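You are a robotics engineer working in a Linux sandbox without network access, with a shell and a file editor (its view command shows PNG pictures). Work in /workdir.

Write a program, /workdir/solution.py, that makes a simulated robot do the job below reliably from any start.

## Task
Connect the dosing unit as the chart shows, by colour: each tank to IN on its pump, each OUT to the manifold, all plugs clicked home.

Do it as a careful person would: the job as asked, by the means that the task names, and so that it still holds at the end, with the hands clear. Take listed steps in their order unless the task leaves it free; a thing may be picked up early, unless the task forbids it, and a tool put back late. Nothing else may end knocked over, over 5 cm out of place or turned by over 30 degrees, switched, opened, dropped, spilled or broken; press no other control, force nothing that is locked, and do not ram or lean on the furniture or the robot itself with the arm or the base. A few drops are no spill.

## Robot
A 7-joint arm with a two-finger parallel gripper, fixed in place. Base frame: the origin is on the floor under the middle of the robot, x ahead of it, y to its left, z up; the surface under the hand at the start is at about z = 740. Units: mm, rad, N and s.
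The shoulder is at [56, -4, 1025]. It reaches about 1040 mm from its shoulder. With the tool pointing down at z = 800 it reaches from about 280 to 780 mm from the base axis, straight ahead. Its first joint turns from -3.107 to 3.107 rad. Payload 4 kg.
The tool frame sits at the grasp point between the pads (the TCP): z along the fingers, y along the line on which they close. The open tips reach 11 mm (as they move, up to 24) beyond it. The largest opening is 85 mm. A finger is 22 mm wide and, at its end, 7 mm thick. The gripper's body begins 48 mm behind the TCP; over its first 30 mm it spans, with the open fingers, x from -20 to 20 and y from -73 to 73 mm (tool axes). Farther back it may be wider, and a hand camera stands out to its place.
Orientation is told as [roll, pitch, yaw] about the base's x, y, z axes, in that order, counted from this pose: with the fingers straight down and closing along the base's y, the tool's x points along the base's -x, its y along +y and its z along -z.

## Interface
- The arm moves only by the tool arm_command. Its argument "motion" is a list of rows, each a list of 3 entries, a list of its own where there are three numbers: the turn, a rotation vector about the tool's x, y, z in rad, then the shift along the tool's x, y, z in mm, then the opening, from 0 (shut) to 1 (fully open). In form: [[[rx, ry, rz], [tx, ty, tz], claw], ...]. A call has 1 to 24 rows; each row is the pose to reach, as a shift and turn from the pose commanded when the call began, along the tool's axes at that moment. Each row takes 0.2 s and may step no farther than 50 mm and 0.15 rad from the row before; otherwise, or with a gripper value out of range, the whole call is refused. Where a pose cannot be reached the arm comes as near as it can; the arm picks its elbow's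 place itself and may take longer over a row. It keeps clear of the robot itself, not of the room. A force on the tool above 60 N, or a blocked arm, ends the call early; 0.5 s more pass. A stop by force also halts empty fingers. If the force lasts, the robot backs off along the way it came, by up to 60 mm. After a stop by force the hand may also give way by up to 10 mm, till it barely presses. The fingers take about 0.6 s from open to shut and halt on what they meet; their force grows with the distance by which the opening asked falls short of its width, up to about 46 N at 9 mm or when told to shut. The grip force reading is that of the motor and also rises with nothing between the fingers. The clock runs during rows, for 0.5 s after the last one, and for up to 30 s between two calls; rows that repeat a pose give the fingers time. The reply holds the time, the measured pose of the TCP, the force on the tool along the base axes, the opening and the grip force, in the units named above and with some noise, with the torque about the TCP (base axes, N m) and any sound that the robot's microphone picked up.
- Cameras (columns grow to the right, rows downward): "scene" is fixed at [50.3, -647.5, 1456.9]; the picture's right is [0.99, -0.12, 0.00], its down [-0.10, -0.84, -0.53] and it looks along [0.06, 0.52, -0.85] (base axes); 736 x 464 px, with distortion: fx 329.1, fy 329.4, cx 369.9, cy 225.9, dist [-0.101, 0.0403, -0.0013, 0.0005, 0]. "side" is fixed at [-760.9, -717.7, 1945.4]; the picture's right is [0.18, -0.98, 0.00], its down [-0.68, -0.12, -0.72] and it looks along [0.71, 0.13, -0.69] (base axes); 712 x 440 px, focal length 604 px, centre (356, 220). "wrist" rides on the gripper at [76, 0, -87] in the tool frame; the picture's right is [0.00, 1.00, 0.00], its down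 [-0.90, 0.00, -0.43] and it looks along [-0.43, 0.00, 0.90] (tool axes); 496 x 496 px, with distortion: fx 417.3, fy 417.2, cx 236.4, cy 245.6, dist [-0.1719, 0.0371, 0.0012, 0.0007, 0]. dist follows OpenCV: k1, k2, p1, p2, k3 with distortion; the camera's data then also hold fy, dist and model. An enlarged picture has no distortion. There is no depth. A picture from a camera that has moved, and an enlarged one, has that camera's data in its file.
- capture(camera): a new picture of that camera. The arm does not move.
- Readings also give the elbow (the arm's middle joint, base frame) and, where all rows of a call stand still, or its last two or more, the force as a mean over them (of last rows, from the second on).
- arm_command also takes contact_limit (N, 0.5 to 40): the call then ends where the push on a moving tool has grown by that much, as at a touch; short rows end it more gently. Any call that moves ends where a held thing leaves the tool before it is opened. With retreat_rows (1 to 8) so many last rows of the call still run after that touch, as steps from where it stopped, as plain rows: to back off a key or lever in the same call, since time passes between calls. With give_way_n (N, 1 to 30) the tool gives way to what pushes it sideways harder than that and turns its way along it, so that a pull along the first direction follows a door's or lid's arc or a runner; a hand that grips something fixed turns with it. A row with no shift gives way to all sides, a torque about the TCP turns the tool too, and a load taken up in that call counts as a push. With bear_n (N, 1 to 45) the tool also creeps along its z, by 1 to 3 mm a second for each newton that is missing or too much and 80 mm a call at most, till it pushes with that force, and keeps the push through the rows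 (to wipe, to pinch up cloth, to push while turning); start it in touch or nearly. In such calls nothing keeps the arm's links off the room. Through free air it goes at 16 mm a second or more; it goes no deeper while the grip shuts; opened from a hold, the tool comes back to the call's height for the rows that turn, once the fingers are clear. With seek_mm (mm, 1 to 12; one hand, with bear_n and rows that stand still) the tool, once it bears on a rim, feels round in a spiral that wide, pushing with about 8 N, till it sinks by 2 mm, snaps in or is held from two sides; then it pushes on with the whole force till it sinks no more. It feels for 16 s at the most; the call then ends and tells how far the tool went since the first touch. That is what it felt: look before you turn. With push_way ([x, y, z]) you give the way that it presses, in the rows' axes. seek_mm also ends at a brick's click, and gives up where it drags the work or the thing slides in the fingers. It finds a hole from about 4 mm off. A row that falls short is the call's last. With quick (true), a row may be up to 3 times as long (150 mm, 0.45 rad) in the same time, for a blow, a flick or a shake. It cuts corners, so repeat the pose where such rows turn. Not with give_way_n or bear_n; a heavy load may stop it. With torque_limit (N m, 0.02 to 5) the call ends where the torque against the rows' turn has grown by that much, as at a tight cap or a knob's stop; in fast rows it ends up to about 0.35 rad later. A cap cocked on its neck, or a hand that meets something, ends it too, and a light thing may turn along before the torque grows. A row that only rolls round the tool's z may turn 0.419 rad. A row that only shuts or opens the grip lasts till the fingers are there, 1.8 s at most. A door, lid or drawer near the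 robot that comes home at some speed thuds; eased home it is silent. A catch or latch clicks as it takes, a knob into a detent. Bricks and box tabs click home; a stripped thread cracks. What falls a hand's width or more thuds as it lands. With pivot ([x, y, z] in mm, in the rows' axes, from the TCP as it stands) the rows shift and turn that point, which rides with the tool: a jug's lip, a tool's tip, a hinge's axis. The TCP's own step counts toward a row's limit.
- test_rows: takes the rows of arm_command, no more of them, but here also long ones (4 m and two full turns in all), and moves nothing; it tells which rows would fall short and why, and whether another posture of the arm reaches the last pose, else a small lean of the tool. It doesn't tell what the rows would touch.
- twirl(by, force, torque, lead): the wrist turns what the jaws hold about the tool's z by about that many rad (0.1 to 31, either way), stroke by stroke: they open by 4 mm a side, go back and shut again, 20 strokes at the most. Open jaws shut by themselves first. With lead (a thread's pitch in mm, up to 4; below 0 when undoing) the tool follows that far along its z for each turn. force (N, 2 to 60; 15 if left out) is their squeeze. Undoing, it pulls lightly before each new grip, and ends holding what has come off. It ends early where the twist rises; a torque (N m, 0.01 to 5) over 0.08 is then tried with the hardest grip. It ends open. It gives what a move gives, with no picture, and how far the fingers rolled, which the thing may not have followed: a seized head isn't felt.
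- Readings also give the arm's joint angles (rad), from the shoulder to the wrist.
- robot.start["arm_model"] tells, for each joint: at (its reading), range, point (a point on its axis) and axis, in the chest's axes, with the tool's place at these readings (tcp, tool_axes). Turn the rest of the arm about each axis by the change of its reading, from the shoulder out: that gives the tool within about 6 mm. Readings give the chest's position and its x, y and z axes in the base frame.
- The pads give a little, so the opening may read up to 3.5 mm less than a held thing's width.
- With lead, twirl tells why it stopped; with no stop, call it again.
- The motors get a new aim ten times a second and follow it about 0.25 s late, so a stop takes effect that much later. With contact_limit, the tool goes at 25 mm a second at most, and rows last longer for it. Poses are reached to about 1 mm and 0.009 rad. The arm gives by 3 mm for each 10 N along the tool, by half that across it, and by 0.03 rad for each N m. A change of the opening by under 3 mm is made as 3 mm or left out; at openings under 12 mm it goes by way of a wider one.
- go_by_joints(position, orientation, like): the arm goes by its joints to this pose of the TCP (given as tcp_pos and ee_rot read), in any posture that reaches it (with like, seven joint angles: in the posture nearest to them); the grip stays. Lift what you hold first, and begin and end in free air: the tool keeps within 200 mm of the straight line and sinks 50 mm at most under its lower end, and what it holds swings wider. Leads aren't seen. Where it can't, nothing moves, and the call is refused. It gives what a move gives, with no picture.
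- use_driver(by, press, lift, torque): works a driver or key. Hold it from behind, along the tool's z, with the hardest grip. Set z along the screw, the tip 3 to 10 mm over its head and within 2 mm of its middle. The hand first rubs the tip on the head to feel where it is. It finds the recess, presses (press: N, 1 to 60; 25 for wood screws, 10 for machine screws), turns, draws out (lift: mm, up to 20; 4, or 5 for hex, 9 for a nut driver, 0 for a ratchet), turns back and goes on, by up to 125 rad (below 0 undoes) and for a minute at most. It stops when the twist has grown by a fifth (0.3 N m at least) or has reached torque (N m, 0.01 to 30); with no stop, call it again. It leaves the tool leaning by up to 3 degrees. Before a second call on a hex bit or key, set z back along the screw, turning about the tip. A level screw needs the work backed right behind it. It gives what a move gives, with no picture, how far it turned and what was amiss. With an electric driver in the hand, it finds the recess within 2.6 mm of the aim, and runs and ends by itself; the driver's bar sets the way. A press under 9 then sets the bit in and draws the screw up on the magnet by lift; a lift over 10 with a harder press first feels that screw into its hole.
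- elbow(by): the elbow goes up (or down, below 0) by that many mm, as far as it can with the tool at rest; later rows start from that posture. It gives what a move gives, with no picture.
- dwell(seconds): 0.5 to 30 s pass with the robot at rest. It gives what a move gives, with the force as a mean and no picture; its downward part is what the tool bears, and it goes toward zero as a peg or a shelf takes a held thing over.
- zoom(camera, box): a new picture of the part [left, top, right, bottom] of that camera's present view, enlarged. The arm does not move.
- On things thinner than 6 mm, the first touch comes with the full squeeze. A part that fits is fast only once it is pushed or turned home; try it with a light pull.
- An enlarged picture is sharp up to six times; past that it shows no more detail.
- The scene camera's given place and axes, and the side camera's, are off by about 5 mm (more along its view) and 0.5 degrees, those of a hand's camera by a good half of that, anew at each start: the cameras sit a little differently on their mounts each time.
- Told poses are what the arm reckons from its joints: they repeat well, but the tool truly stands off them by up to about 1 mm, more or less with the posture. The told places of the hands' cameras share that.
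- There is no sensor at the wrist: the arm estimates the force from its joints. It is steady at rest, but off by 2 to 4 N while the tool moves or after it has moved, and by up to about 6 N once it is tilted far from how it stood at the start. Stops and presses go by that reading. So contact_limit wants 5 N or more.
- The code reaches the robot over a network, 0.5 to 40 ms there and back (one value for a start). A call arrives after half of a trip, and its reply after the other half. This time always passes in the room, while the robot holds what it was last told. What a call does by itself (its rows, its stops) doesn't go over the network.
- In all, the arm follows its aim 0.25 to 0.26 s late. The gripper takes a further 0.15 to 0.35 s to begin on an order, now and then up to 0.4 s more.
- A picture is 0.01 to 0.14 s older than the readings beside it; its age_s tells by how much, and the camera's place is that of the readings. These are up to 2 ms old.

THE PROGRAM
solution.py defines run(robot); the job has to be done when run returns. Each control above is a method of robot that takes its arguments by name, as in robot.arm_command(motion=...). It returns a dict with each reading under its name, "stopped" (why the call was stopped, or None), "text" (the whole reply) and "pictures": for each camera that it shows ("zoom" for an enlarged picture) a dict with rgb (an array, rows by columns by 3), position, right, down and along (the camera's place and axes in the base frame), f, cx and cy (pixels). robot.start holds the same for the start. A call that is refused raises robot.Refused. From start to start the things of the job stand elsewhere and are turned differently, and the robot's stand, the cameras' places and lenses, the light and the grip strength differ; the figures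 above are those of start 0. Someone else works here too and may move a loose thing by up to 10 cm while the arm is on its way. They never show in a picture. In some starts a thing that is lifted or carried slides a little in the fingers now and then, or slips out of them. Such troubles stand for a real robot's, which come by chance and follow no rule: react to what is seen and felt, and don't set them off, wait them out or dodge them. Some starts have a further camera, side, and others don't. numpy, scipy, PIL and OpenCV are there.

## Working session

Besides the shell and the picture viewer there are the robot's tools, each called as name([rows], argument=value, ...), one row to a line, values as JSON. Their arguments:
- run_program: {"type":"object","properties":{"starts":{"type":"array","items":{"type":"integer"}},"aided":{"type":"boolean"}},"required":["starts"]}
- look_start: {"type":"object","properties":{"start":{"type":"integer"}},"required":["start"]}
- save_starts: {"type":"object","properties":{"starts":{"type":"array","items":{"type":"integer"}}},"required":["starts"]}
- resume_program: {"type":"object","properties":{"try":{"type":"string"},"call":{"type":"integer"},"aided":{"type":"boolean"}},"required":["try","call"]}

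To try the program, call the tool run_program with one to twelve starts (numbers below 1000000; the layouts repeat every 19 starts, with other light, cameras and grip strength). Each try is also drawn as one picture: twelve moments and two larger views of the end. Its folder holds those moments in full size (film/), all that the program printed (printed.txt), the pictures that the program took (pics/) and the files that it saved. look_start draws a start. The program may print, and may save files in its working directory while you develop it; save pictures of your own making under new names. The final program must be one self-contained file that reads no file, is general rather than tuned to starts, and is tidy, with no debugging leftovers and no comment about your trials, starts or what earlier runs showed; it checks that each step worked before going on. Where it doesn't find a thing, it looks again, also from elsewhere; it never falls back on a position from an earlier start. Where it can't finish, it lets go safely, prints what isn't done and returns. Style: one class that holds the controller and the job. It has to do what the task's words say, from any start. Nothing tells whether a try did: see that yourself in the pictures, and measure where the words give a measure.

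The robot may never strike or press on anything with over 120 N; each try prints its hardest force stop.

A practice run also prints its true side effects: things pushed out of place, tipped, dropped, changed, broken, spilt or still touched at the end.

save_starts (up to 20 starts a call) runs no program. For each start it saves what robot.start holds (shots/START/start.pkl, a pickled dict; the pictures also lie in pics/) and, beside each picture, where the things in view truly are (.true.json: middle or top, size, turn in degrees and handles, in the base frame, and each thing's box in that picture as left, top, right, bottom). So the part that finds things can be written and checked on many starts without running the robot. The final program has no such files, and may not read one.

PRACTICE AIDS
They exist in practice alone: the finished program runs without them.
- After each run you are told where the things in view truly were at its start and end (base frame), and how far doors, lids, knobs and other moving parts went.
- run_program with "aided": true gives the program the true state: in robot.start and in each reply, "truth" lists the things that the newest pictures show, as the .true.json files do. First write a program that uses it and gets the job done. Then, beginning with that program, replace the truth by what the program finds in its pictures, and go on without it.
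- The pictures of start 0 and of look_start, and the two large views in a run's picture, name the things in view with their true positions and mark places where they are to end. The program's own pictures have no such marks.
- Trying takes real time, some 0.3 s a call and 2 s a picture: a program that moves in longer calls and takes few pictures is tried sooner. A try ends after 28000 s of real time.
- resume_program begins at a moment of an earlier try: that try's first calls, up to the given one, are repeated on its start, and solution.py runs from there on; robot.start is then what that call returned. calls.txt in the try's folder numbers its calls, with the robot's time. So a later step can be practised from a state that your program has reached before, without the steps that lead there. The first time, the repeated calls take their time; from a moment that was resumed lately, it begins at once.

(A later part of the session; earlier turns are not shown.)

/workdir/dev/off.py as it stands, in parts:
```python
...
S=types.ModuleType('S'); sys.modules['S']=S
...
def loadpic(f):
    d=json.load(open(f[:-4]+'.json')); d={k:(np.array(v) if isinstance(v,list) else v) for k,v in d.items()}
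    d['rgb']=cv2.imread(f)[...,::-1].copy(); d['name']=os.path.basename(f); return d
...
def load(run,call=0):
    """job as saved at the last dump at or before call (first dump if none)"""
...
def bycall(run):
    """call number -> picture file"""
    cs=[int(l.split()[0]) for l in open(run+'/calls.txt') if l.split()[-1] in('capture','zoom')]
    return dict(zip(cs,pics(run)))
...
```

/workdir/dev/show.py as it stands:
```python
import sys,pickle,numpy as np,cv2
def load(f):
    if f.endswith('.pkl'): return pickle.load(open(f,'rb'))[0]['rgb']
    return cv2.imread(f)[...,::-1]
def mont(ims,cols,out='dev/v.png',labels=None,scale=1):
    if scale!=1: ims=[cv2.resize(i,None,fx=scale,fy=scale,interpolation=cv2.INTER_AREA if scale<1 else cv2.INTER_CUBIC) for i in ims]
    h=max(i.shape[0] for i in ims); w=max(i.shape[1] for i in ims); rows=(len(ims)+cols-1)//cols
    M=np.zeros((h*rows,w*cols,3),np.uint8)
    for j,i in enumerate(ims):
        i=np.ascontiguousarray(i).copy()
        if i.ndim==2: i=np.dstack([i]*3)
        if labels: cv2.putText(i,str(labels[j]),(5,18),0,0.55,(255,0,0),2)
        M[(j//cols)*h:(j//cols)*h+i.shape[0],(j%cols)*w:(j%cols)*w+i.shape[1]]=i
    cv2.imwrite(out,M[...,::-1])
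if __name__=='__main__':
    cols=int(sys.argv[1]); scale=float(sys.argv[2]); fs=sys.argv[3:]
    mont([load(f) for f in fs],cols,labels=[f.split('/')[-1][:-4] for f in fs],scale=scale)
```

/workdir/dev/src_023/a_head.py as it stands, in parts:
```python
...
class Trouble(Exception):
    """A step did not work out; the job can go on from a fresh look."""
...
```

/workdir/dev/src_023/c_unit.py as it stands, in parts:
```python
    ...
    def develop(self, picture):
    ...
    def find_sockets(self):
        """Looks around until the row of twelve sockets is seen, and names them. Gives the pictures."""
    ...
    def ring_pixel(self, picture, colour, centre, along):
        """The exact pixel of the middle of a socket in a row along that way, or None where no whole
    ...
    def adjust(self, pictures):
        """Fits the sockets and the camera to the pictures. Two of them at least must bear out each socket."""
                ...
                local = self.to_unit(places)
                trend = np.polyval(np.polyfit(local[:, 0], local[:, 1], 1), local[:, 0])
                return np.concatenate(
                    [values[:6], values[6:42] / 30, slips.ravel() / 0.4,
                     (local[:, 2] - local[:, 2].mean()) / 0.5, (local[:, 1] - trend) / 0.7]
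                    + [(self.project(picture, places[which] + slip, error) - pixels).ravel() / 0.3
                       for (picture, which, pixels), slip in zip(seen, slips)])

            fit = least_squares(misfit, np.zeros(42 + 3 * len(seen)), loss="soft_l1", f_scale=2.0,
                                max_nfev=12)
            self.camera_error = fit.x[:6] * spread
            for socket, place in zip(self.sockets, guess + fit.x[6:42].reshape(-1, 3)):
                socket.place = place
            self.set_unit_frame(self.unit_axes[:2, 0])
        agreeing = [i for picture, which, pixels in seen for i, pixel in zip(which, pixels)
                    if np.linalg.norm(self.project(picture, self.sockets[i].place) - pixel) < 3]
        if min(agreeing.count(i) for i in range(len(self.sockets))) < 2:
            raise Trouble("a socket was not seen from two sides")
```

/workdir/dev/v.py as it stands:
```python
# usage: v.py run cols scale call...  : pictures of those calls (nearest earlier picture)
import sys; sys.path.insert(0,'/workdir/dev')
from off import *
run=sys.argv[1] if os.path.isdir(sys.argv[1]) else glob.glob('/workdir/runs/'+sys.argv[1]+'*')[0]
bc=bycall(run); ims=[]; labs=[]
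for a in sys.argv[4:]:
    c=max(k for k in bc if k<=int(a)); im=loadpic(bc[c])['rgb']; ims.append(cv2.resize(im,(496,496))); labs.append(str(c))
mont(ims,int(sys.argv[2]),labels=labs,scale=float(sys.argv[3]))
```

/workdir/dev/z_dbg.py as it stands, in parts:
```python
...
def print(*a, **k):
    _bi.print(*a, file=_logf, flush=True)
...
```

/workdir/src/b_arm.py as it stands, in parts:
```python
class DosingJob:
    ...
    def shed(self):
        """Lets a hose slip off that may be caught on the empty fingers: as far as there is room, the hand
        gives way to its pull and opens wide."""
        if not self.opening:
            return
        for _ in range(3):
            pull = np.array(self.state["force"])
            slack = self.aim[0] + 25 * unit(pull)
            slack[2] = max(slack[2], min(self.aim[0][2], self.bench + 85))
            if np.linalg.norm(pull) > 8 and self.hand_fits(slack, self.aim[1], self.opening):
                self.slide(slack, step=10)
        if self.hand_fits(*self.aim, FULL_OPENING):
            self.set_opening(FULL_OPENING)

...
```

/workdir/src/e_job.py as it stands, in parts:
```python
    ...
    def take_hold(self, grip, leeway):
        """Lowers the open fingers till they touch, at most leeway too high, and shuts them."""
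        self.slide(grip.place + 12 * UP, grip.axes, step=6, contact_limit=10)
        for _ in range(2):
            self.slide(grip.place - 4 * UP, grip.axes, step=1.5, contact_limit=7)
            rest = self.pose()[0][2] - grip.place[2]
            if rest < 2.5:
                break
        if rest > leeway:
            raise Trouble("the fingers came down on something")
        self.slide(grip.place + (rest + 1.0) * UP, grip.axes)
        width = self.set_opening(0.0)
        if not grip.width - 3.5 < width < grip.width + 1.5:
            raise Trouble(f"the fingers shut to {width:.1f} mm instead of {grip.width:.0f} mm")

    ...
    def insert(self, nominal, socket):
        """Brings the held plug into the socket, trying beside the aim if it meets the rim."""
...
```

```bash
cd /workdir; cat dev/t13.py; echo ------; cat dev/t16.py; echo ------; cat dev/t17.py; echo -----; cat dev/off.py; echo ----; cat dev/z_dbg.py; ls runs
```

```text
# offline: socket search + calibration on logged pictures
import sys,time; sys.path.insert(0,'/workdir/dev')
from off import *
for pre in sys.argv[1:]:
  for run in sorted(glob.glob('/workdir/runs/'+pre+'*')):
    job,_=load(run,0); bc=bycall(run); old=job.sockets; ref,_=load(run,0)
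    n=int(sorted(glob.glob(run+'/job_*'))[0][-8:-4]); cal=int(re.search(r'#(\d+) t\d+ calibrate',open(run+'/log.txt').read())[1])
    job.bench=740.; job.camera_error=np.zeros(6); job.random=np.random.default_rng(0)
    ps=[job.develop(loadpic(bc[c])) for c in bc if c<=n]; ns=sum(c<cal for c in bc); it=iter(ps)
    def la(*a):
        try: return next(it)
        except StopIteration: raise S.Trouble('x')
    job.look_at=la; t=time.time()
    try:
        got=job.find_sockets(); job.adjust(ps)
        cnt=[sum(job.ring_pixel(p,s.colour,s.place,job.unit_axes[:,0]) is not None for p in ps) for s in job.sockets]
        print(run[-2:],'search',len(got),'was',ns,'min views',min(cnt),'diff %.1f'%max(np.linalg.norm(a.place-b.place) for a,b in zip(old,job.sockets)),'%.0fs'%(time.time()-t),end=' | ')
    except S.Trouble as e: print(run[-2:],'FAIL',e,end=' | ')
------
# calibration quality of logged runs: length of row (true 715), camera error, held side offsets, views per socket
import sys; sys.path.insert(0,'/workdir/dev')
from off import *
for pre in sys.argv[1:]:
  for run in sorted(glob.glob('/workdir/runs/'+pre+'*')):
    try: job,_=load(run,0)
    except Exception as e: continue
    if not job.sockets: continue
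    L=open(run+'/log.txt').read(); n=int(sorted(glob.glob(run+'/job*.pkl'))[0][-8:-4]); bc=bycall(run)
    ps=[job.develop(loadpic(bc[c])) for c in bc if c<=n]
    cnt=[''.join('x' if job.ring_pixel(p,s.colour,s.place,job.unit_axes[:,0]) is not None else '.' for s in sorted(job.sockets,key=lambda s:job.to_unit(s.place)[0])) for p in ps]
    side=[float(x) for x in re.findall(r'side\)=\S+ \S+ (\S+)',L)]
    print(run[-11:],'len %.1f'%(2*job.middle),'wall %.1f'%(job.origin@job.inward[:2]),job.camera_error*[1,1,1,1e3,1e3,1e3],'side %.1f'%np.median(side or [0]),*[c for c in cnt if 'x' in c] if len(sys.argv)==2 else [sum(c.count('x') for c in cnt)])
------
import sys; sys.path.insert(0,'/workdir/dev')
from off import *
for pre in sys.argv[1:]:
    run=glob.glob('/workdir/runs/'+pre+'*')[0]; job,_=load(run,0)
    n=int(sorted(glob.glob(run+'/job*.pkl'))[0][-8:-4]); bc=bycall(run)
    ps=[job.develop(loadpic(bc[c])) for c in bc if c<=n]
    def rep():
        print('len %.1f'%(2*job.middle),job.camera_error*[1,1,1,1e3,1e3,1e3])
    rep()
    for p in ps:
        o=[]
        for s in sorted(job.sockets,key=lambda s:job.to_unit(s.place)[0]):
            px=job.ring_pixel(p,s.colour,s.place,job.unit_axes[:,0])
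            o.append('   .     ' if px is None else '%4.1f,%4.1f'%tuple(px-job.project(p,s.place)))
        print(p['name'][:4],'%.2f'%p.get('age_s',0),*o)
    for i in range(3): job.adjust(ps); rep()
-----
import sys,json,glob,pickle,os,re; sys.path.insert(0,'/workdir/dev'); sys.path.insert(0,'/workdir')
import numpy as np, cv2
from show import mont
import types
S=types.ModuleType('S'); sys.modules['S']=S
exec(compile(''.join(open(f).read() for f in sorted(glob.glob('/workdir/src/*.py'))),'solution.py','exec'),S.__dict__)
np.set_printoptions(precision=2, suppress=True, linewidth=170)
class Fake:
    def __init__(s,start): s.start=start
def loadpic(f):
    d=json.load(open(f[:-4]+'.json')); d={k:(np.array(v) if isinstance(v,list) else v) for k,v in d.items()}
    d['rgb']=cv2.imread(f)[...,::-1].copy(); d['name']=os.path.basename(f); return d
def pics(run,kind=''):
    fs=[f for f in glob.glob(run+'/pics/*.png') if ('wrist' in f or 'zoom' in f) and '/000_' not in f and kind in f]
    return sorted(fs,key=lambda f:int(os.path.basename(f).split('_')[0]))
def load(run,call=0):
    """job as saved at the last dump at or before call (first dump if none)"""
    n=int(re.search(r'start(\d+)',run).group(1))
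    st=pickle.load(open(f'/workdir/shots/{n%19}/start.pkl','rb'))
    st['pictures']['wrist']=loadpic(run+'/pics/000_wrist.png')
    job=S.DosingJob(Fake(st))
    ds=sorted(glob.glob(run+'/job*.pkl')); ok=[f for f in ds if f.endswith('job.pkl') or int(f[-8:-4])<=call] or ds[:1]
    if ok:
        d=pickle.load(open(ok[-1],'rb')); socks=d.pop('sockets'); job.__dict__.update(d)
        job.sockets=[S.Socket(**s) if isinstance(s,dict) else S.Socket(*s) for s in socks]; job.links=[]
        for i,s in enumerate(job.sockets): s.partner=job.sockets[i^1]
        job.plan_links()
    return job,pics(run)
def bycall(run):
    """call number -> picture file"""
    cs=[int(l.split()[0]) for l in open(run+'/calls.txt') if l.split()[-1] in('capture','zoom')]
    return dict(zip(cs,pics(run)))
def toolpose(job,p):
    A=np.column_stack([job.camera_axes[k] for k in('right','down','along')])
    return A
def truth(run):
    n=int(re.search(r'start(\d+)',run).group(1))
    return json.load(open(f'/workdir/shots/{n%19}/pics/000_side.true.json'))['things']
----


# ---- DEV HARNESS
import pickle as _pk, time as _tm
import builtins as _bi
_logf = open('log.txt', 'w')
def print(*a, **k):
    _bi.print(*a, file=_logf, flush=True)
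np.set_printoptions(precision=1, suppress=True, linewidth=200)
def _d(job, v):
    if isinstance(v, Plug):
        m = v.mate
        return '%s%s/%d°%s' % (COLOURS[v.colour][0], job.to_unit(v.centre).round().astype(int).tolist(), np.degrees(wrap(v.yaw - job.facing)),
            '' if m is None else ('>S' if isinstance(m, Socket) else '>%d' % job.to_unit(m.centre)[0])) + ' s%.2f' % v.score
    if isinstance(v, Socket): return str(v)
    if isinstance(v, Link): return 'link ' + str(v.inner)
    if isinstance(v, list) and v and isinstance(v[0], Plug) and v[0].score <= 0: return 'to ' + _d(job, v[0])
    if isinstance(v, Grip): return 'grip%s w%d lean%d' % (job.to_unit(v.place).round().astype(int).tolist(), v.width, np.degrees(np.arcsin(-v.axes[2, 0])))
    if isinstance(v, float): return '%.2f' % v
    return None
class _Rob:
    def __init__(s, r): s.r = r; s.start = r.start; s.Refused = r.Refused; s.n = 0; s.t = 0; s.last = r.start
    def __getattr__(s, k):
        f = getattr(s.r, k)
        def g(**kw):
            try: rep = f(**kw)
            except s.Refused as e:
                print('   #%d REFUSED %s %s from %s %s to %s %s' % (s.n, k, str(e)[:60], s.last['tcp_pos'], s.last['joint angles'], np.round(kw.get('position', 0)), [round(x, 2) for x in kw.get('like', [])])); raise
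            s.n += 1; s.t = rep.get('clock', s.t)
            if 'tcp_pos' in rep: s.last = rep
            st = rep.get('stopped')
            if rep.get('heard') not in (None, '', 'snap') or (st and 'contact_limit' not in kw and 'seek_mm' not in kw): print('   #%d %s heard=%s stopped=%s F=%s' % (s.n, k, rep.get('heard'), st and st[:70], rep.get('force')))
            return rep
        return g
def _wrap(name, post=None, pre=True):
    f = getattr(DosingJob, name)
    def g(job, *a, **k):
        if pre: print('#%d t%.0f %s %s' % (job.robot.n + 1, job.robot.t, name, ' '.join(x for x in (_d(job, v) for v in a) if x)))
        r = f(job, *a, **k)
        if post: post(job, a, r)
        return r
    setattr(DosingJob, name, g)
def _state(job):
    d = {k: v for k, v in job.__dict__.items() if not callable(v) and k not in ('robot', 'sockets', 'state', 'doubtful', 'links')}
    d['last_joints'] = job.joints()
    d['sockets'] = [(s.colour, s.role, s.place, s.filled) for s in job.sockets]
    return d
def _save(job, *_): _pk.dump(_state(job), open('job_%04d.pkl' % job.robot.n, 'wb'))
def _sv(job, a, r):
    print('    #%d survey %dp: %s' % (job.robot.n, len(r[1]), ' '.join('%s%d/%d%s' % (COLOURS[p.colour][0], *job.to_unit(p.centre)[:2], ('?' if p.score == 0 else '') + ('S' if isinstance(p.mate, Socket) else '*' if p.covered is not None and len(p.covered) else '')) for p in sorted(r[0], key=lambda p: job.to_unit(p.centre)[0])))); _save(job)
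def _mh(job, a, r):
    job._held = r; c0, a0 = a[0]; c, ax = r; top = np.cross(a0, [0, 1, 0]); d = c - c0
    print('    #%d held d(along,top,side)=%.1f %.1f %.1f pitch %.1f yaw %.1f w=%.1f' % (job.robot.n, d @ a0, d @ top, d[1], np.degrees(ax @ top), np.degrees(ax[1]), job.state['grip_width']))
_f_push, _f_drive = DosingJob.push, DosingJob.drive
def _push(job, nose, home):
    job._push = nose, home, np.array(job.state['force']), []
    try: return _f_push(job, nose, home)
    finally: print('    #%d push: %s' % (job.robot.n, ' | '.join(job._push[3])))
def _drive(job, poses):
    try: _f_drive(job, poses)
    finally:
        nose, home, z, rec = job._push; p, R = job.pose(); d = (p + R @ nose - home[0] - home[1] @ nose) @ job.unit_axes; f = (job.state['force'] - z) @ job.unit_axes
        rec.append('%.1f F%.0f%s' % (d[1], f[1], ' ' + job.state['heard'] if job.state.get('heard') else ''))
DosingJob.push, DosingJob.drive = _push, _drive
_wrap('calibrate', lambda j, a, r: (print('    err', j.camera_error * [1, 1, 1, 1000, 1000, 1000], 'bench %.1f dist %.0f facing %.0f' % (j.bench, j.origin @ j.inward[:2], np.degrees(j.facing))), _save(j)))
_wrap('survey', _sv, False); _wrap('connect'); _wrap('berth'); _wrap('berth_spots', lambda j, a, r: print('    to', *[_d(j, s) for s in r[:1]]), False)
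_wrap('plug_spots', lambda j, a, r: print('    spots', *[_d(j, s) for s in r[:2]]))
_wrap('inspect', lambda j, a, r: print('    #%d inspect %s crowd %.0f crossed %.0f' % (j.robot.n, _d(j, r[0]), j.crowding(j.plug_grip(r[0]), r[0].colour, r[2], r[1]), j.crossed_at(r[0], r[2]))), False)
_wrap('press_home'); _wrap('put_down')
_wrap('take_hold', lambda j, a, r: print('    #%d %s dz %.1f width %.1f' % (j.robot.n, _d(j, a[0]), j.pose()[0][2] - a[0].place[2], j.state['grip_width'])), False)
_wrap('fit_plug', lambda j, a, r: len(a[1]) > 1 and print('    #%d 2view %s moved %s pitch %.0f' % (j.robot.n, _d(j, r), j.to_unit(r.centre) - j.to_unit(a[0].centre), np.degrees(r.axis[2]))), False)
_wrap('measure_held', _mh, False);
_wrap('seat_gap', lambda j, a, r: print('    #%d gap %s %s' % (j.robot.n, a[0], r if r is None else round(r, 1))), False)
def run(robot):
    job = DosingJob(_Rob(robot))
    try:
        job.run()
    except SystemExit: pass
    finally:
        for p in (print, _bi.print): p('END t%.0f cpu %.0f filled %d home %d' % (job.robot.t, _tm.process_time(), sum(s.filled for s in job.sockets), sum(s.home for s in job.sockets)))
002_start1
003_start1
004_start19
004_start21
005_start20
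006_start20
007_start19
008_start21
008_start26
008_start31
008_start32
008_start34
008_start36
009_start21
010_start38
010_start39
010_start40
010_start41
010_start42
010_start43
010_start44
010_start45
011_start39
012_start1
012_start2
012_start3
012_start4
012_start6
012_start7
012_start8
012_start9
013_start46
013_start47
013_start48
013_start49
013_start50
013_start51
013_start52
013_start53
013_start54
013_start55
013_start56
013_start57
014_start46
015_start58
015_start59
015_start60
015_start61
015_start62
015_start63
016_start64
016_start65
016_start66
016_start67
016_start68
016_start69
016_start70
016_start71
017_start64
018_start69
019_start64
019_start65
019_start72
019_start73
019_start74
019_start75
019_start76
019_start77
020_start74
021_start67
021_start69
021_start74
021_start75
022_start72
023_start78
023_start79
023_start80
023_start81
023_start82
023_start83
023_start84
023_start85
```

```bash
cd /workdir; python3 - <<'E'
import sys; sys.path.insert(0,'/workdir/dev'); from ed import *
sub(C,'''            fit = least_squares(misfit, np.zeros(42 + 3 * len(seen)), loss="soft_l1", f_scale=2.0,
                                max_nfev=12)
''','''            fit = least_squares(misfit, np.zeros(42 + 3 * len(seen)), max_nfev=20)
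            fit = least_squares(misfit, fit.x, loss="soft_l1", f_scale=2.0, max_nfev=40)
''')
sub(C,'''        for _ in range(2):
            seen = []''','''        for _ in range(3):
            seen = []''')
E
cat > dev/t13.py <<'E'
# offline: socket search + calibration on logged pictures
import sys,time; sys.path.insert(0,'/workdir/dev')
from off import *
for pre in sys.argv[1:]:
  for run in sorted(glob.glob('/workdir/runs/'+pre+'*')):
    try: job,_=load(run,0)
    except Exception: continue
    if not job.sockets: continue
    bc=bycall(run); old=job.sockets
    n=int(sorted(glob.glob(run+'/job_*'))[0][-8:-4]); cal=int(re.search(r'#(\d+) t\d+ calibrate',open(run+'/log.txt').read())[1])
    job.bench=740.; job.camera_error=np.zeros(6); job.random=np.random.default_rng(0)
    ps=[job.develop(loadpic(bc[c])) for c in bc if c<=n]; ns=sum(c<cal for c in bc); it=iter(ps)
    def la(*a):
        try: return next(it)
        except StopIteration: raise S.Trouble('x')
    job.look_at=la; t=time.time()
    try:
        got=job.find_sockets(); job.adjust(ps)
        cnt=[sum(job.ring_pixel(p,s.colour,s.place,job.unit_axes[:,0]) is not None for p in ps) for s in job.sockets]
        print(run[-2:],'views',min(cnt),'len %.1f'%(2*job.middle),'bench %.1f'%job.bench,'diff %.1f'%max(np.linalg.norm(a.place-b.place) for a,b in zip(old,job.sockets)),'%.0fs'%(time.time()-t),end=' | ',flush=True)
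    except S.Trouble as e: print(run[-2:],'FAIL',e,end=' | ')
E
time python3 dev/t13.py 023 019 016
```

```text
78 views 2 len 715.4 bench 742.2 diff 0.1 4s | 79 views 2 len 715.5 bench 741.2 diff 8.8 5s | 80 views 3 len 715.0 bench 740.9 diff 0.0 4s | 81 views 3 len 715.6 bench 740.0 diff 0.1 4s | 82 views 2 len 716.6 bench 740.6 diff 0.0 3s | 83 views 3 len 715.6 bench 741.0 diff 0.0 4s | 84 views 2 len 714.9 bench 741.5 diff 6.2 4s | 85 views 3 len 714.5 bench 740.8 diff 0.0 6s | 64 views 2 len 714.8 bench 741.3 diff 1.0 3s | 65 views 2 len 714.1 bench 741.7 diff 0.5 4s | 72 views 3 len 713.7 bench 741.8 diff 0.7 4s | 73 views 2 len 713.9 bench 742.3 diff 132.5 3s | 74 views 3 len 714.5 bench 741.4 diff 0.0 5s | 75 views 3 len 715.1 bench 740.7 diff 0.0 3s | 76 views 2 len 714.3 bench 741.6 diff 0.0 4s | 77 views 3 len 715.1 bench 739.5 diff 0.0 5s | 64 views 2 len 714.7 bench 740.9 diff 0.0 3s | 65 views 2 len 714.1 bench 741.5 diff 0.0 4s | 66 views 2 len 716.1 bench 740.8 diff 0.0 3s | 67 views 3 len 714.2 bench 742.1 diff 0.0 4s | 68 views 3 len 715.3 bench 740.2 diff 0.4 6s | 69 views 3 len 715.5 bench 739.6 diff 0.7 4s | 70 views 2 len 715.0 bench 740.8 diff 0.0 3s | 71 views 3 len 714.9 bench 739.5 diff 0.1 4s | 
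real	1m42.100s
user	2m11.061s
sys	0m0.631s
```

```bash
cd /workdir; cat dev/l.sh; for r in 78 80 81 83 84 85; do echo "$r: berths $(grep -c ' berth ' runs/023_start$r/log.txt) drags $(grep -c plug_spots runs/023_start$r/log.txt) retry $(grep -c 'Trying' runs/023_start$r/log.txt) $(tail -1 runs/023_start$r/log.txt)"; grep Trying runs/023_start$r/log.txt | sort | uniq -c; done
```

```text
# usage: dev/l.sh RUN  : condensed log
grep -vE ' (2view|held|push:|gap) | grip\[|    err' /workdir/runs/$1*/log.txt | cut -c1-${2:-190}
78: berths 6 drags 5 retry 1 END t1964 cpu 192 filled 12 home 12
      1 Trying again: a plug is no longer where it was seen.
80: berths 7 drags 3 retry 0 END t2118 cpu 203 filled 12 home 12
81: berths 7 drags 1 retry 0 END t1757 cpu 127 filled 12 home 12
83: berths 5 drags 1 retry 0 END t1452 cpu 111 filled 12 home 12
84: berths 7 drags 2 retry 2 END t2583 cpu 191 filled 12 home 12
      1 Trying again: a plug is no longer where it was seen.
      1 Trying again: the plug would not go into green manifold.
85: berths 9 drags 1 retry 0 END t2128 cpu 181 filled 12 home 12
```

```bash
cd /workdir; sh dev/l.sh 023_start82 170
```

```text
#7 t6 calibrate 
    #50 survey 6p: y89/66* b96/170 b173/165 y178/49* g381/167 y419/95* g435/154 y526/104* g577/120 g667/118 b697/221 b783/199
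#51 t84 berth b[96, 170, 8]/3°>173 s0.96 link yellow IN
    to y[-64, 95, 8]/24° s-0.23
    #92 survey 6p: b-31/87 b-11/84 y90/67 y178/51 g381/168 y418/96* g435/155 y525/104* g576/120 g666/119 b695/221 b783/200
#93 t194 berth y[90, 68, 8]/10°>178 s0.84 link green IN
    to g[288, 80, 8]/15° s-0.18
    #132 survey 6p: b-31/87 b-11/84 y210/103 y300/84 g380/168 y418/96* g435/155 y525/104* g576/120 g666/118 b695/220 b783/200
#133 t305 berth b[696, 221, 8]/13°>783 s0.93 link blue IN
    to b[132, 95, 8]/24° s-2.30
    #172 survey 4p: b-31/87 b-12/84 b82/172 b137/115 y212/100 y300/80 g380/167 y418/95* g435/154 y525/103* g577/121 g666/119
#173 t398 berth g[577, 121, 8]/1°>666 s0.77 link green OUT
    to g[808, 95, 8]/-24° s-4.81
    #207 survey 4p: b-32/87 b-12/85 b82/173 b138/115 y211/101 y300/81 g381/168 y418/95* g435/155 y525/104* g843/108 g922/170
#208 t498 berth b[-12, 85, 8]/6°>-32 s0.63 link blue OUT
    to b[652, 85, 8]/-24° s-3.38
    #242 survey 3p: b84/173 b138/115 y212/100 y300/81 g381/168 y418/95* g435/155 y525/104* b696/111 b761/144 g843/108 g923/170
#243 t583 berth y[301, 81, 8]/22°>212 s0.91 link yellow IN
    to y[-64, 95, 8]/24° s-0.23
    #281 survey 5p: y-159/148 y-49/96 b82/172 b138/115 g380/168 y418/95* g435/155 y525/104* b696/111 b761/144 g842/108 g922/170
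#282 t686 berth g[381, 169, 8]/11°>435 s0.85 link green IN
    to g[288, 70, 8]/15° s-4.43
    #320 survey 5p: y-158/148 y-49/96 b80/171 b138/115 g264/80 g367/77 y418/96 y525/104 b696/111 b761/144 g843/108 g923/170
#321 t800 berth y[526, 105, 8]/-3°>418 s0.87 link yellow OUT
    to y[506, 70, 8]/-35° s-0.68
    #354 survey 4p: y-159/148 y-49/96 b81/171 b138/115 g264/79 g368/77 y519/78 y580/131 b696/111 b761/144 g843/107 g922/170
    #357 inspect g[368, 76, 8]/-10°>264 s0.89 crowd 0 crossed 0
#358 t911 connect g[368, 76, 8]/-10°>264 s0.89 green IN
    #394 survey 1p: b81/171 b138/115 g284/82S y518/79* y578/139?*
    #397 inspect g[283, 82, 8]/36°>S s0.95 crowd 0 crossed 0
#398 t976 connect g[283, 82, 8]/36°>S s0.95 green tank
   #412 REFUSED go_by_joints it found no way there; nothing moved from [338.5, 467.7, 843.5] [1.108, 0.574, 0.213, 2.051, 1.484, -0.251, 1.841] to [313. 495. 844.] [0.92,
   #415 REFUSED go_by_joints it found no way there; nothing moved from [313.4, 495.0, 843.8] [1.307, 0.588, 0.239, 2.025, 1.347, -0.058, 1.628] to [288. 522. 843.] [1.01,
    #451 survey 5p: y-159/148 y-49/96 b80/171 b138/115 y519/78 y580/131 b696/111 b761/144 g843/108 g923/170
    #454 inspect y[519, 79, 8]/-40°>580 s0.95 crowd 0 crossed 0
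#455 t1087 connect y[519, 79, 8]/-40°>580 s0.95 yellow OUT
    #494 survey 1p: y529/128S b696/110 b760/144
    #497 inspect y[529, 129, 8]/-56°>S s0.91 crowd 0 crossed 0
#498 t1158 connect y[529, 129, 8]/-56°>S s0.91 yellow manifold
    #541 survey 3p: y-159/148 y-49/96 b81/171 b138/115 b696/111 b761/144 g843/108 g923/170
    #544 inspect b[82, 172, 8]/72°>138 s0.98 crowd 0 crossed 0
#545 t1243 connect b[82, 172, 8]/72°>138 s0.98 blue IN
    #589 survey 3p: y-158/152? y-49/95 b452/101S
    #592 inspect b[453, 103, 8]/-72°>S s0.96 crowd 182 crossed 105
#593 t1322 plug_spots b[453, 103, 8]/-72°>S s0.96 link blue IN blue tank
    spots b[233, 180, 8]/45° s-1.73 b[193, 160, 8]/45° s-1.83
   #615 arm_command heard=thud stopped=None F=[0.7, -0.1, -2.5]
    #618 survey 1p: y-125/139? y-49/96 b326/54S
    #621 inspect b[326, 56, 8]/58°>S s0.73 crowd 236 crossed 45
#622 t1378 plug_spots b[326, 56, 8]/58°>S s0.73 link blue IN blue tank
    spots b[213, 170, 8]/29° s-1.29 b[253, 190, 8]/45° s-1.31
Trying again: found no way to move a hose.
#622 t1378 put_down 
    #626 survey 1p: y-133/142? y-49/96 b326/54S
    #629 inspect b[326, 56, 8]/58°>S s0.72 crowd 232 crossed 45
#630 t1387 plug_spots b[326, 56, 8]/58°>S s0.72 link blue IN blue tank
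    spots b[213, 170, 8]/29° s-1.29 b[253, 190, 8]/45° s-1.31
Trying again: found no way to move a hose.
#630 t1387 put_down 
    #634 survey 1p: y-142/145? y-49/96 b326/54S
    #637 inspect b[326, 56, 8]/58°>S s0.72 crowd 238 crossed 45
#638 t1396 plug_spots b[326, 56, 8]/58°>S s0.72 link blue IN blue tank
    spots b[213, 170, 8]/29° s-1.29 b[253, 190, 8]/45° s-1.31
Trying again: found no way to move a hose.
#638 t1396 put_down 
    #642 survey 1p: y-131/142? y-49/96 b326/54S
    #645 inspect b[326, 55, 8]/58°>S s0.73 crowd 234 crossed 45
#646 t1405 plug_spots b[326, 55, 8]/58°>S s0.73 link blue IN blue tank
    spots b[213, 170, 8]/29° s-1.29 b[253, 190, 8]/45° s-1.31
Trying again: found no way to move a hose.
#646 t1405 put_down 
    #650 survey 1p: y-130/141? y-49/96 b326/54S
    #653 inspect b[326, 56, 8]/58°>S s0.72 crowd 225 crossed 45
#654 t1414 plug_spots b[326, 56, 8]/58°>S s0.72 link blue IN blue tank
    spots b[213, 170, 8]/29° s-1.29 b[253, 190, 8]/45° s-1.31
Trying again: found no way to move a hose.
#654 t1414 put_down 
    #658 survey 1p: y-131/141? y-49/96 b326/54S
    #661 inspect b[326, 56, 8]/58°>S s0.72 crowd 232 crossed 45
#662 t1422 plug_spots b[326, 56, 8]/58°>S s0.72 link blue IN blue tank
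    spots b[213, 170, 8]/29° s-1.29 b[253, 190, 8]/45° s-1.31
Trying again: found no way to move a hose.
#662 t1422 put_down 
    #666 survey 1p: y-123/139? y-49/96 b326/54S
    #669 inspect b[326, 56, 8]/57°>S s0.72 crowd 238 crossed 45
#670 t1431 plug_spots b[326, 56, 8]/57°>S s0.72 link blue IN blue tank
    spots b[213, 170, 8]/29° s-1.29 b[253, 190, 8]/45° s-1.31
Trying again: found no way to move a hose.
#670 t1431 put_down 
Not clicked home: yellow tank, yellow IN, blue tank, blue OUT, blue manifold, green OUT, green manifold.
END t1436 cpu 158 filled 5 home 5
```

```bash
cd /workdir; cat > dev/fe2.py <<'E'
# shape of a loose hose before its first plug goes in, and where the free end lies afterwards
import re,glob,sys,numpy as np
SS={'yellow IN':277.5,'yellow OUT':324.5,'blue IN':371.5,'blue OUT':418.5,'green IN':465.5,'green OUT':512.5}
rows=[]
for pre in sys.argv[1:]:
  for run in sorted(glob.glob('/workdir/runs/'+pre+'*')):
    L=open(run+'/log.txt').read().split('\n'); sv=None
    for i,l in enumerate(L):
        if ' survey ' in l: sv=l
        m=re.search(r'connect (\w)\[(-?\d+), (-?\d+), \d+\]/(-?\d+)°>(-?\d+) s\S+ (\w+ \w+)',l)
        if m and m[6] in SS:
            c,s,o,yaw,ms=m[1],int(m[2]),int(m[3]),int(m[4]),int(m[5]); side=-1 if 'IN' in m[6] else 1
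            ps=[(int(a),int(b)) for cc,a,b in re.findall(r'(\w)(-?\d+)/(-?\d+)',sv) if cc==c]
            mo=min(ps,key=lambda p:abs(p[0]-ms))[1]
            # lateral / forward offset of the mate in the plug's frame (lateral + = link side)
            a=np.radians(yaw); fwd=np.array([np.sin(a),-np.cos(a)])*[1,1]; d=np.array([ms-s,mo-o])
            fwd=np.array([-np.sin(-a),-np.cos(a)]); lat=np.array([np.cos(a),np.sin(a)])*side
            nxt=next((x for x in L[i+1:] if ' inspect ' in x),'')
            k=re.search(r'inspect (\w)\[(-?\d+), (-?\d+), \d+\]/(-?\d+)°>S s(\S+) crowd (\d+) crossed (\d+)',nxt)
            if not k: continue
            j=L.index(nxt); nd=0
            for x in L[j:]:
                if 'plug_spots' in x: nd+=1
                if re.search(r'connect .*>\d| berth ',x): break
            rows.append((int(np.hypot(*d)),run[-2:],m[6],yaw*-side,int(d[0]*side),int(d[1]),(int(k[2])-SS[m[6]])*side,int(k[3]),int(k[4])*-side,int(k[6]),int(k[7]),nd))
for r in sorted(rows,key=lambda r:r[4]): print('w%3d %s %-10s yaw%4d mate ds%4d do%4d -> free ds%5.0f out%4d yaw%4d crowd%4d cr%4d drags %d'%r)
E
python3 dev/fe2.py 023 019
```

```text
w 79 82 blue IN    yaw  72 mate ds -56 do -57 -> free ds  -82 out 103 yaw -72 crowd 182 cr 105 drags 8
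w 28 80 blue OUT   yaw  18 mate ds  26 do  12 -> free ds  152 out 107 yaw  44 crowd 218 cr   0 drags 1
w 41 83 blue IN    yaw  38 mate ds  36 do  20 -> free ds  160 out 104 yaw  38 crowd 227 cr   0 drags 1
w 54 81 yellow OUT yaw  46 mate ds  40 do  37 -> free ds  204 out 134 yaw  57 crowd   0 cr   0 drags 0
w 40 83 yellow OUT yaw   3 mate ds  40 do  -7 -> free ds  174 out  80 yaw  36 crowd   0 cr   0 drags 0
w 45 85 blue OUT   yaw  30 mate ds  43 do  14 -> free ds  186 out 117 yaw  51 crowd   0 cr   0 drags 0
w 53 84 green IN   yaw  54 mate ds  46 do  27 -> free ds  200 out 134 yaw  57 crowd   0 cr   0 drags 0
w 77 83 yellow IN  yaw  58 mate ds  49 do  60 -> free ds  212 out 155 yaw  64 crowd   0 cr   0 drags 0
w 58 78 blue IN    yaw  30 mate ds  52 do  26 -> free ds  134 out  88 yaw  37 crowd  43 cr 105 drags 4
w 74 80 yellow OUT yaw  44 mate ds  55 do  50 -> free ds  202 out 139 yaw  59 crowd   0 cr   0 drags 0
w 58 85 green IN   yaw  12 mate ds  55 do  19 -> free ds  180 out  82 yaw  37 crowd   0 cr   0 drags 0
w 74 83 green OUT  yaw  49 mate ds  59 do  46 -> free ds  204 out 140 yaw  58 crowd   0 cr   0 drags 0
w 71 78 yellow OUT yaw  34 mate ds  60 do  38 -> free ds  190 out 121 yaw  51 crowd   0 cr   0 drags 1
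w 80 82 yellow OUT yaw  40 mate ds  61 do  52 -> free ds  204 out 129 yaw  56 crowd   0 cr   0 drags 0
w 73 85 yellow OUT yaw  43 mate ds  63 do  38 -> free ds  198 out 122 yaw  52 crowd   0 cr   0 drags 0
w 69 80 yellow IN  yaw  32 mate ds  64 do  28 -> free ds  176 out 118 yaw  46 crowd   0 cr   0 drags 0
w 66 80 green IN   yaw -19 mate ds  65 do -15 -> free ds  180 out  91 yaw  39 crowd   0 cr   0 drags 0
w 66 81 blue OUT   yaw   3 mate ds  66 do  -2 -> free ds  162 out 100 yaw  35 crowd 297 cr   0 drags 1
w 83 79 yellow OUT yaw  37 mate ds  74 do  39 -> free ds  214 out 106 yaw  58 crowd   0 cr   0 drags 0
w 88 84 yellow OUT yaw  32 mate ds  74 do  49 -> free ds  210 out 133 yaw  57 crowd   0 cr   0 drags 0
w 83 85 yellow IN  yaw  30 mate ds  76 do  34 -> free ds  206 out 128 yaw  55 crowd   0 cr   0 drags 0
w 83 78 yellow IN  yaw  13 mate ds  78 do  31 -> free ds  198 out 119 yaw  49 crowd   0 cr   0 drags 0
w 85 79 blue OUT   yaw  17 mate ds  79 do  33 -> free ds  174 out 108 yaw  42 crowd 364 cr   0 drags 12
w101 80 green OUT  yaw  38 mate ds  83 do  59 -> free ds  180 out 126 yaw  47 crowd   0 cr   0 drags 0
w 87 83 green IN   yaw  -7 mate ds  87 do   6 -> free ds  180 out  80 yaw  35 crowd   0 cr   0 drags 0
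w 94 79 blue IN    yaw  20 mate ds  90 do  30 -> free ds  160 out 116 yaw  49 crowd 250 cr   0 drags 3
w103 85 blue IN    yaw  28 mate ds  90 do  51 -> free ds  176 out 122 yaw  46 crowd   0 cr   0 drags 1
w 95 84 yellow IN  yaw  13 mate ds  94 do  19 -> free ds  202 out 128 yaw  54 crowd   0 cr   0 drags 0
w100 78 blue OUT   yaw  23 mate ds  95 do  34 -> free ds  210 out 133 yaw  56 crowd   0 cr   0 drags 0
w108 79 yellow IN  yaw  25 mate ds  98 do  47 -> free ds  202 out 122 yaw  52 crowd   0 cr   0 drags 11
w111 81 yellow IN  yaw  25 mate ds 101 do  48 -> free ds  210 out 131 yaw  56 crowd   0 cr   0 drags 0
w104 82 green IN   yaw -10 mate ds 104 do   3 -> free ds  182 out  82 yaw  36 crowd   0 cr   0 drags 0
w125 81 blue IN    yaw  24 mate ds 108 do  63 -> free ds  214 out 140 yaw  60 crowd   0 cr   0 drags 0
w112 81 green OUT  yaw  13 mate ds 110 do  25 -> free ds  212 out 125 yaw  52 crowd   0 cr   0 drags 0
w114 81 green IN   yaw   6 mate ds 112 do  22 -> free ds  200 out  97 yaw  43 crowd   0 cr   0 drags 0
w121 83 blue OUT   yaw  20 mate ds 113 do  44 -> free ds  210 out 132 yaw  57 crowd   0 cr   0 drags 0
w126 84 blue OUT   yaw  21 mate ds 115 do  52 -> free ds  164 out 104 yaw  42 crowd 342 cr   0 drags 1
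w132 85 green OUT  yaw  20 mate ds 118 do  60 -> free ds  182 out 118 yaw  45 crowd   0 cr   0 drags 0
w121 79 green IN   yaw  -5 mate ds 121 do   7 -> free ds  194 out  99 yaw  43 crowd   0 cr   0 drags 0
w142 80 blue IN    yaw  22 mate ds 122 do  73 -> free ds  214 out 139 yaw  59 crowd   0 cr   0 drags 2
w142 84 blue IN    yaw  19 mate ds 125 do  68 -> free ds  206 out 132 yaw  56 crowd   0 cr   0 drags 0
w142 84 green OUT  yaw  15 mate ds 130 do  58 -> free ds  210 out 130 yaw  54 crowd   0 cr   0 drags 0
w168 78 green OUT  yaw  22 mate ds 135 do 100 -> free ds  176 out 120 yaw  44 crowd   0 cr   0 drags 0
w165 78 green IN   yaw   5 mate ds 157 do  52 -> free ds  178 out 125 yaw  45 crowd   0 cr   0 drags 0
```

```bash
cd /workdir; grep -h 'Trying again' runs/01[3-9]*/log.txt runs/023*/log.txt | cut -c1-120 | sed -E 's/[0-9]+(\.[0-9]+)?/N/g' | sort | uniq -c | sort -rn | head -40; grep -h 'stopped=' runs/01[3-9]*/log.txt runs/023*/log.txt | sed -E 's/.*stopped=//; s/F=.*//; s/[0-9]+(\.[0-9]+)?/N/g' | sort | uniq -c | sort -rn | head
```

```text
     28 Trying again: found no way to move a hose.
     22 Trying again: a plug is no longer where it was seen.
     19 Trying again: a move fell short: None.
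     15 Trying again: the fingers came down on something.
      9 Trying again: found no place to look from.
      8 Trying again: found no free way for the arm.
      7 Trying again: found no way to move the plug for blue manifold.
      6 Trying again: found no way to move the plug for yellow manifold.
      4 Trying again: found no way to move a plug.
      3 Trying again: the plug is not seen in the fingers.
      3 Trying again: the fingers shut to N mm instead of N mm.
      3 Trying again: a move fell short: the arm was blocked; the commanded pose is now the measured one.
      2 Trying again: the plug would not go into yellow tank.
      2 Trying again: the plug has slid too far in the fingers.
      2 Trying again: a move fell short: the force on the tool passed its limit at N N (the readings are from after the stop); 
      1 Trying again: the plug would not go into green manifold.
      1 Trying again: a push stopped: stopped in row N: the arm was blocked; the commanded pose is now the measured one.
      1 Trying again: a hose is caught or lost: stopped in row N: the force on the tool changed by as much as was asked; the com
      1 Trying again: a hose is caught or lost: stopped in row N: the force on the tool changed by as much as was asked; the co
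     42 None 
     23 the arm was blocked; the commanded pose is now the measured one 
     16 the force on the tool passed its limit at N N (the readings are from  
      1 stopped in row N: the held thing left the tool; the commanded pose is  
      1 stopped in row N: the force on the tool passed its limit at N N (the 
      1 stopped in row N: the arm was blocked; the commanded pose is now the  
```

```bash
cd /workdir; sh dev/l.sh 023_start78 150 | awk '/blue IN$/{f=1} f' | head -48
```

```text
#263 t705 berth b[75, 206, 8]/-13°>145 s0.98 link blue IN
    to b[112, 85, 8]/24° s-4.22
    #301 survey 5p: y-105/115 y-26/84 b33/152 b50/144 g155/130 g312/79 y538/90 y599/128 b678/98 b773/132 g805/89 g941/189
    #304 inspect g[312, 78, 8]/5°>155 s0.96 crowd 0 crossed 0
#305 t810 connect g[312, 78, 8]/5°>155 s0.96 green IN
    #339 survey 1p: y-172/445? y-25/83 b32/151 b48/143 g287/125S y536/89* y594/132?*
    #342 inspect g[287, 125, 8]/45°>S s0.96 crowd 0 crossed 0
#343 t874 connect g[287, 125, 8]/45°>S s0.96 green tank
   #357 REFUSED go_by_joints it found no way there; nothing moved from [289.2, 469.4, 845.7] [1.101, 0.545, 0.148, 2.112, -1.716, 0.284, -1.103] to [2
   #360 REFUSED go_by_joints it found no way there; nothing moved from [276.8, 498.5, 845.5] [1.325, 0.565, 0.246, 2.07, -1.868, 0.154, -1.285] to [26
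    #396 survey 5p: y-105/114 y-26/83 b32/151 b49/143 y538/88 y598/127 b678/97 b774/131 g805/89 g942/188
    #399 inspect y[538, 89, 8]/-34°>598 s0.98 crowd 0 crossed 0
#400 t965 connect y[538, 89, 8]/-34°>598 s0.98 yellow OUT
    #436 survey 1p: y514/120S b678/97 b771/137?
    #439 inspect y[514, 121, 8]/-51°>S s0.97 crowd 0 crossed 0
#440 t1023 connect y[514, 121, 8]/-51°>S s0.97 yellow manifold
    #483 survey 3p: y-104/113 y-26/83 b32/151 b49/143 b678/97 b774/131 g805/89 g941/188
    #486 inspect b[50, 143, 8]/20°>32 s0.83 crowd 214 crossed 0
#487 t1098 plug_spots b[50, 143, 8]/20°>32 s0.83 link blue IN blue IN
    spots b[80, 120, 8]/29° s-0.19 b[90, 150, 8]/29° s-0.23
    #516 survey 4p: y-104/114 y-26/83 b29/147 b81/121 b679/98 b773/131 g805/89 g941/189
    #521 inspect b[81, 121, 8]/30°>29 s0.98 crowd 0 crossed 0
#522 t1192 connect b[81, 121, 8]/30°>29 s0.98 blue IN
    #555 survey 1p: y-104/113 y-25/83 b237/88S
    #558 inspect b[237, 88, 8]/37°>S s0.99 crowd 43 crossed 105
#559 t1247 plug_spots b[237, 88, 8]/37°>S s0.99 link blue IN blue tank
    spots b[182, 150, 8]/29° s-0.91 b[212, 170, 8]/29° s-0.91
    #580 survey 1p: y-104/114 y-25/83 b312/44S
    #583 inspect b[313, 44, 8]/-7°>S s0.95 crowd 142 crossed 145
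#584 t1305 plug_spots b[313, 44, 8]/-7°>S s0.95 link blue IN blue tank
    spots b[212, 170, 8]/29° s-1.28 b[182, 150, 8]/29° s-1.33
    #605 survey 1p: y-104/114 y-25/84 b319/26S
Trying again: a plug is no longer where it was seen.
#609 t1360 put_down 
    #613 survey 1p: y-104/114 y-25/83 b319/26S
    #616 inspect b[320, 27, 8]/8°>S s0.00 crowd 164 crossed 15
#617 t1368 plug_spots b[320, 27, 8]/8°>S s0.00 link blue IN blue tank
    spots b[212, 170, 8]/29° s-1.38 b[182, 150, 8]/29° s-1.42
    #635 survey 1p: y-104/114 y-25/83 b250/45S
    #638 inspect b[251, 46, 8]/80°>S s0.98 crowd 0 crossed 0
#639 t1406 plug_spots b[251, 46, 8]/80°>S s0.98 link blue IN blue tank
    spots b[182, 150, 8]/29° s-1.12 b[212, 170, 8]/29° s-1.13
   #658 go_by_joints heard=thud stopped=None F=[1.8, 0.8, 0.5]
    #666 survey 3p: y-104/114 y-25/83 b204/157S b265/92* b418/-106?*
    #669 inspect b[204, 159, 8]/119°>S s0.98 crowd 0 crossed 0
#670 t1460 connect b[204, 159, 8]/119°>S s0.98 blue tank
   #684 REFUSED go_by_joints it found no way there; nothing moved from [203.7, 575.6, 845.7] [1.36, 0.635, 0.147, 1.888, -1.241, 0.22, -1.74] to [199.
   #687 REFUSED go_by_joints it found no way there; nothing moved from [199.4, 590.6, 844.8] [1.681, 0.684, 0.468, 1.861, -1.227, 0.232, -2.122] to [1
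```

```bash
cd /workdir; python3 dev/v.py 023_start78 3 1.0 521 558 583 616 638 669; sed -n '/^#559/,/^#670/p' runs/023_start78/log.txt | grep grip
```

```text
    #567 grip[305, 175, 27] w6 lean-20 dz -1.7 width 4.8
    #593 grip[307, 82, 25] w6 lean0 dz -1.3 width 4.4
    #623 grip[300, 100, 25] w6 lean0 dz -1.3 width 4.4
    #646 grip[316, 94, 25] w6 lean0 dz -1.2 width 4.8
```

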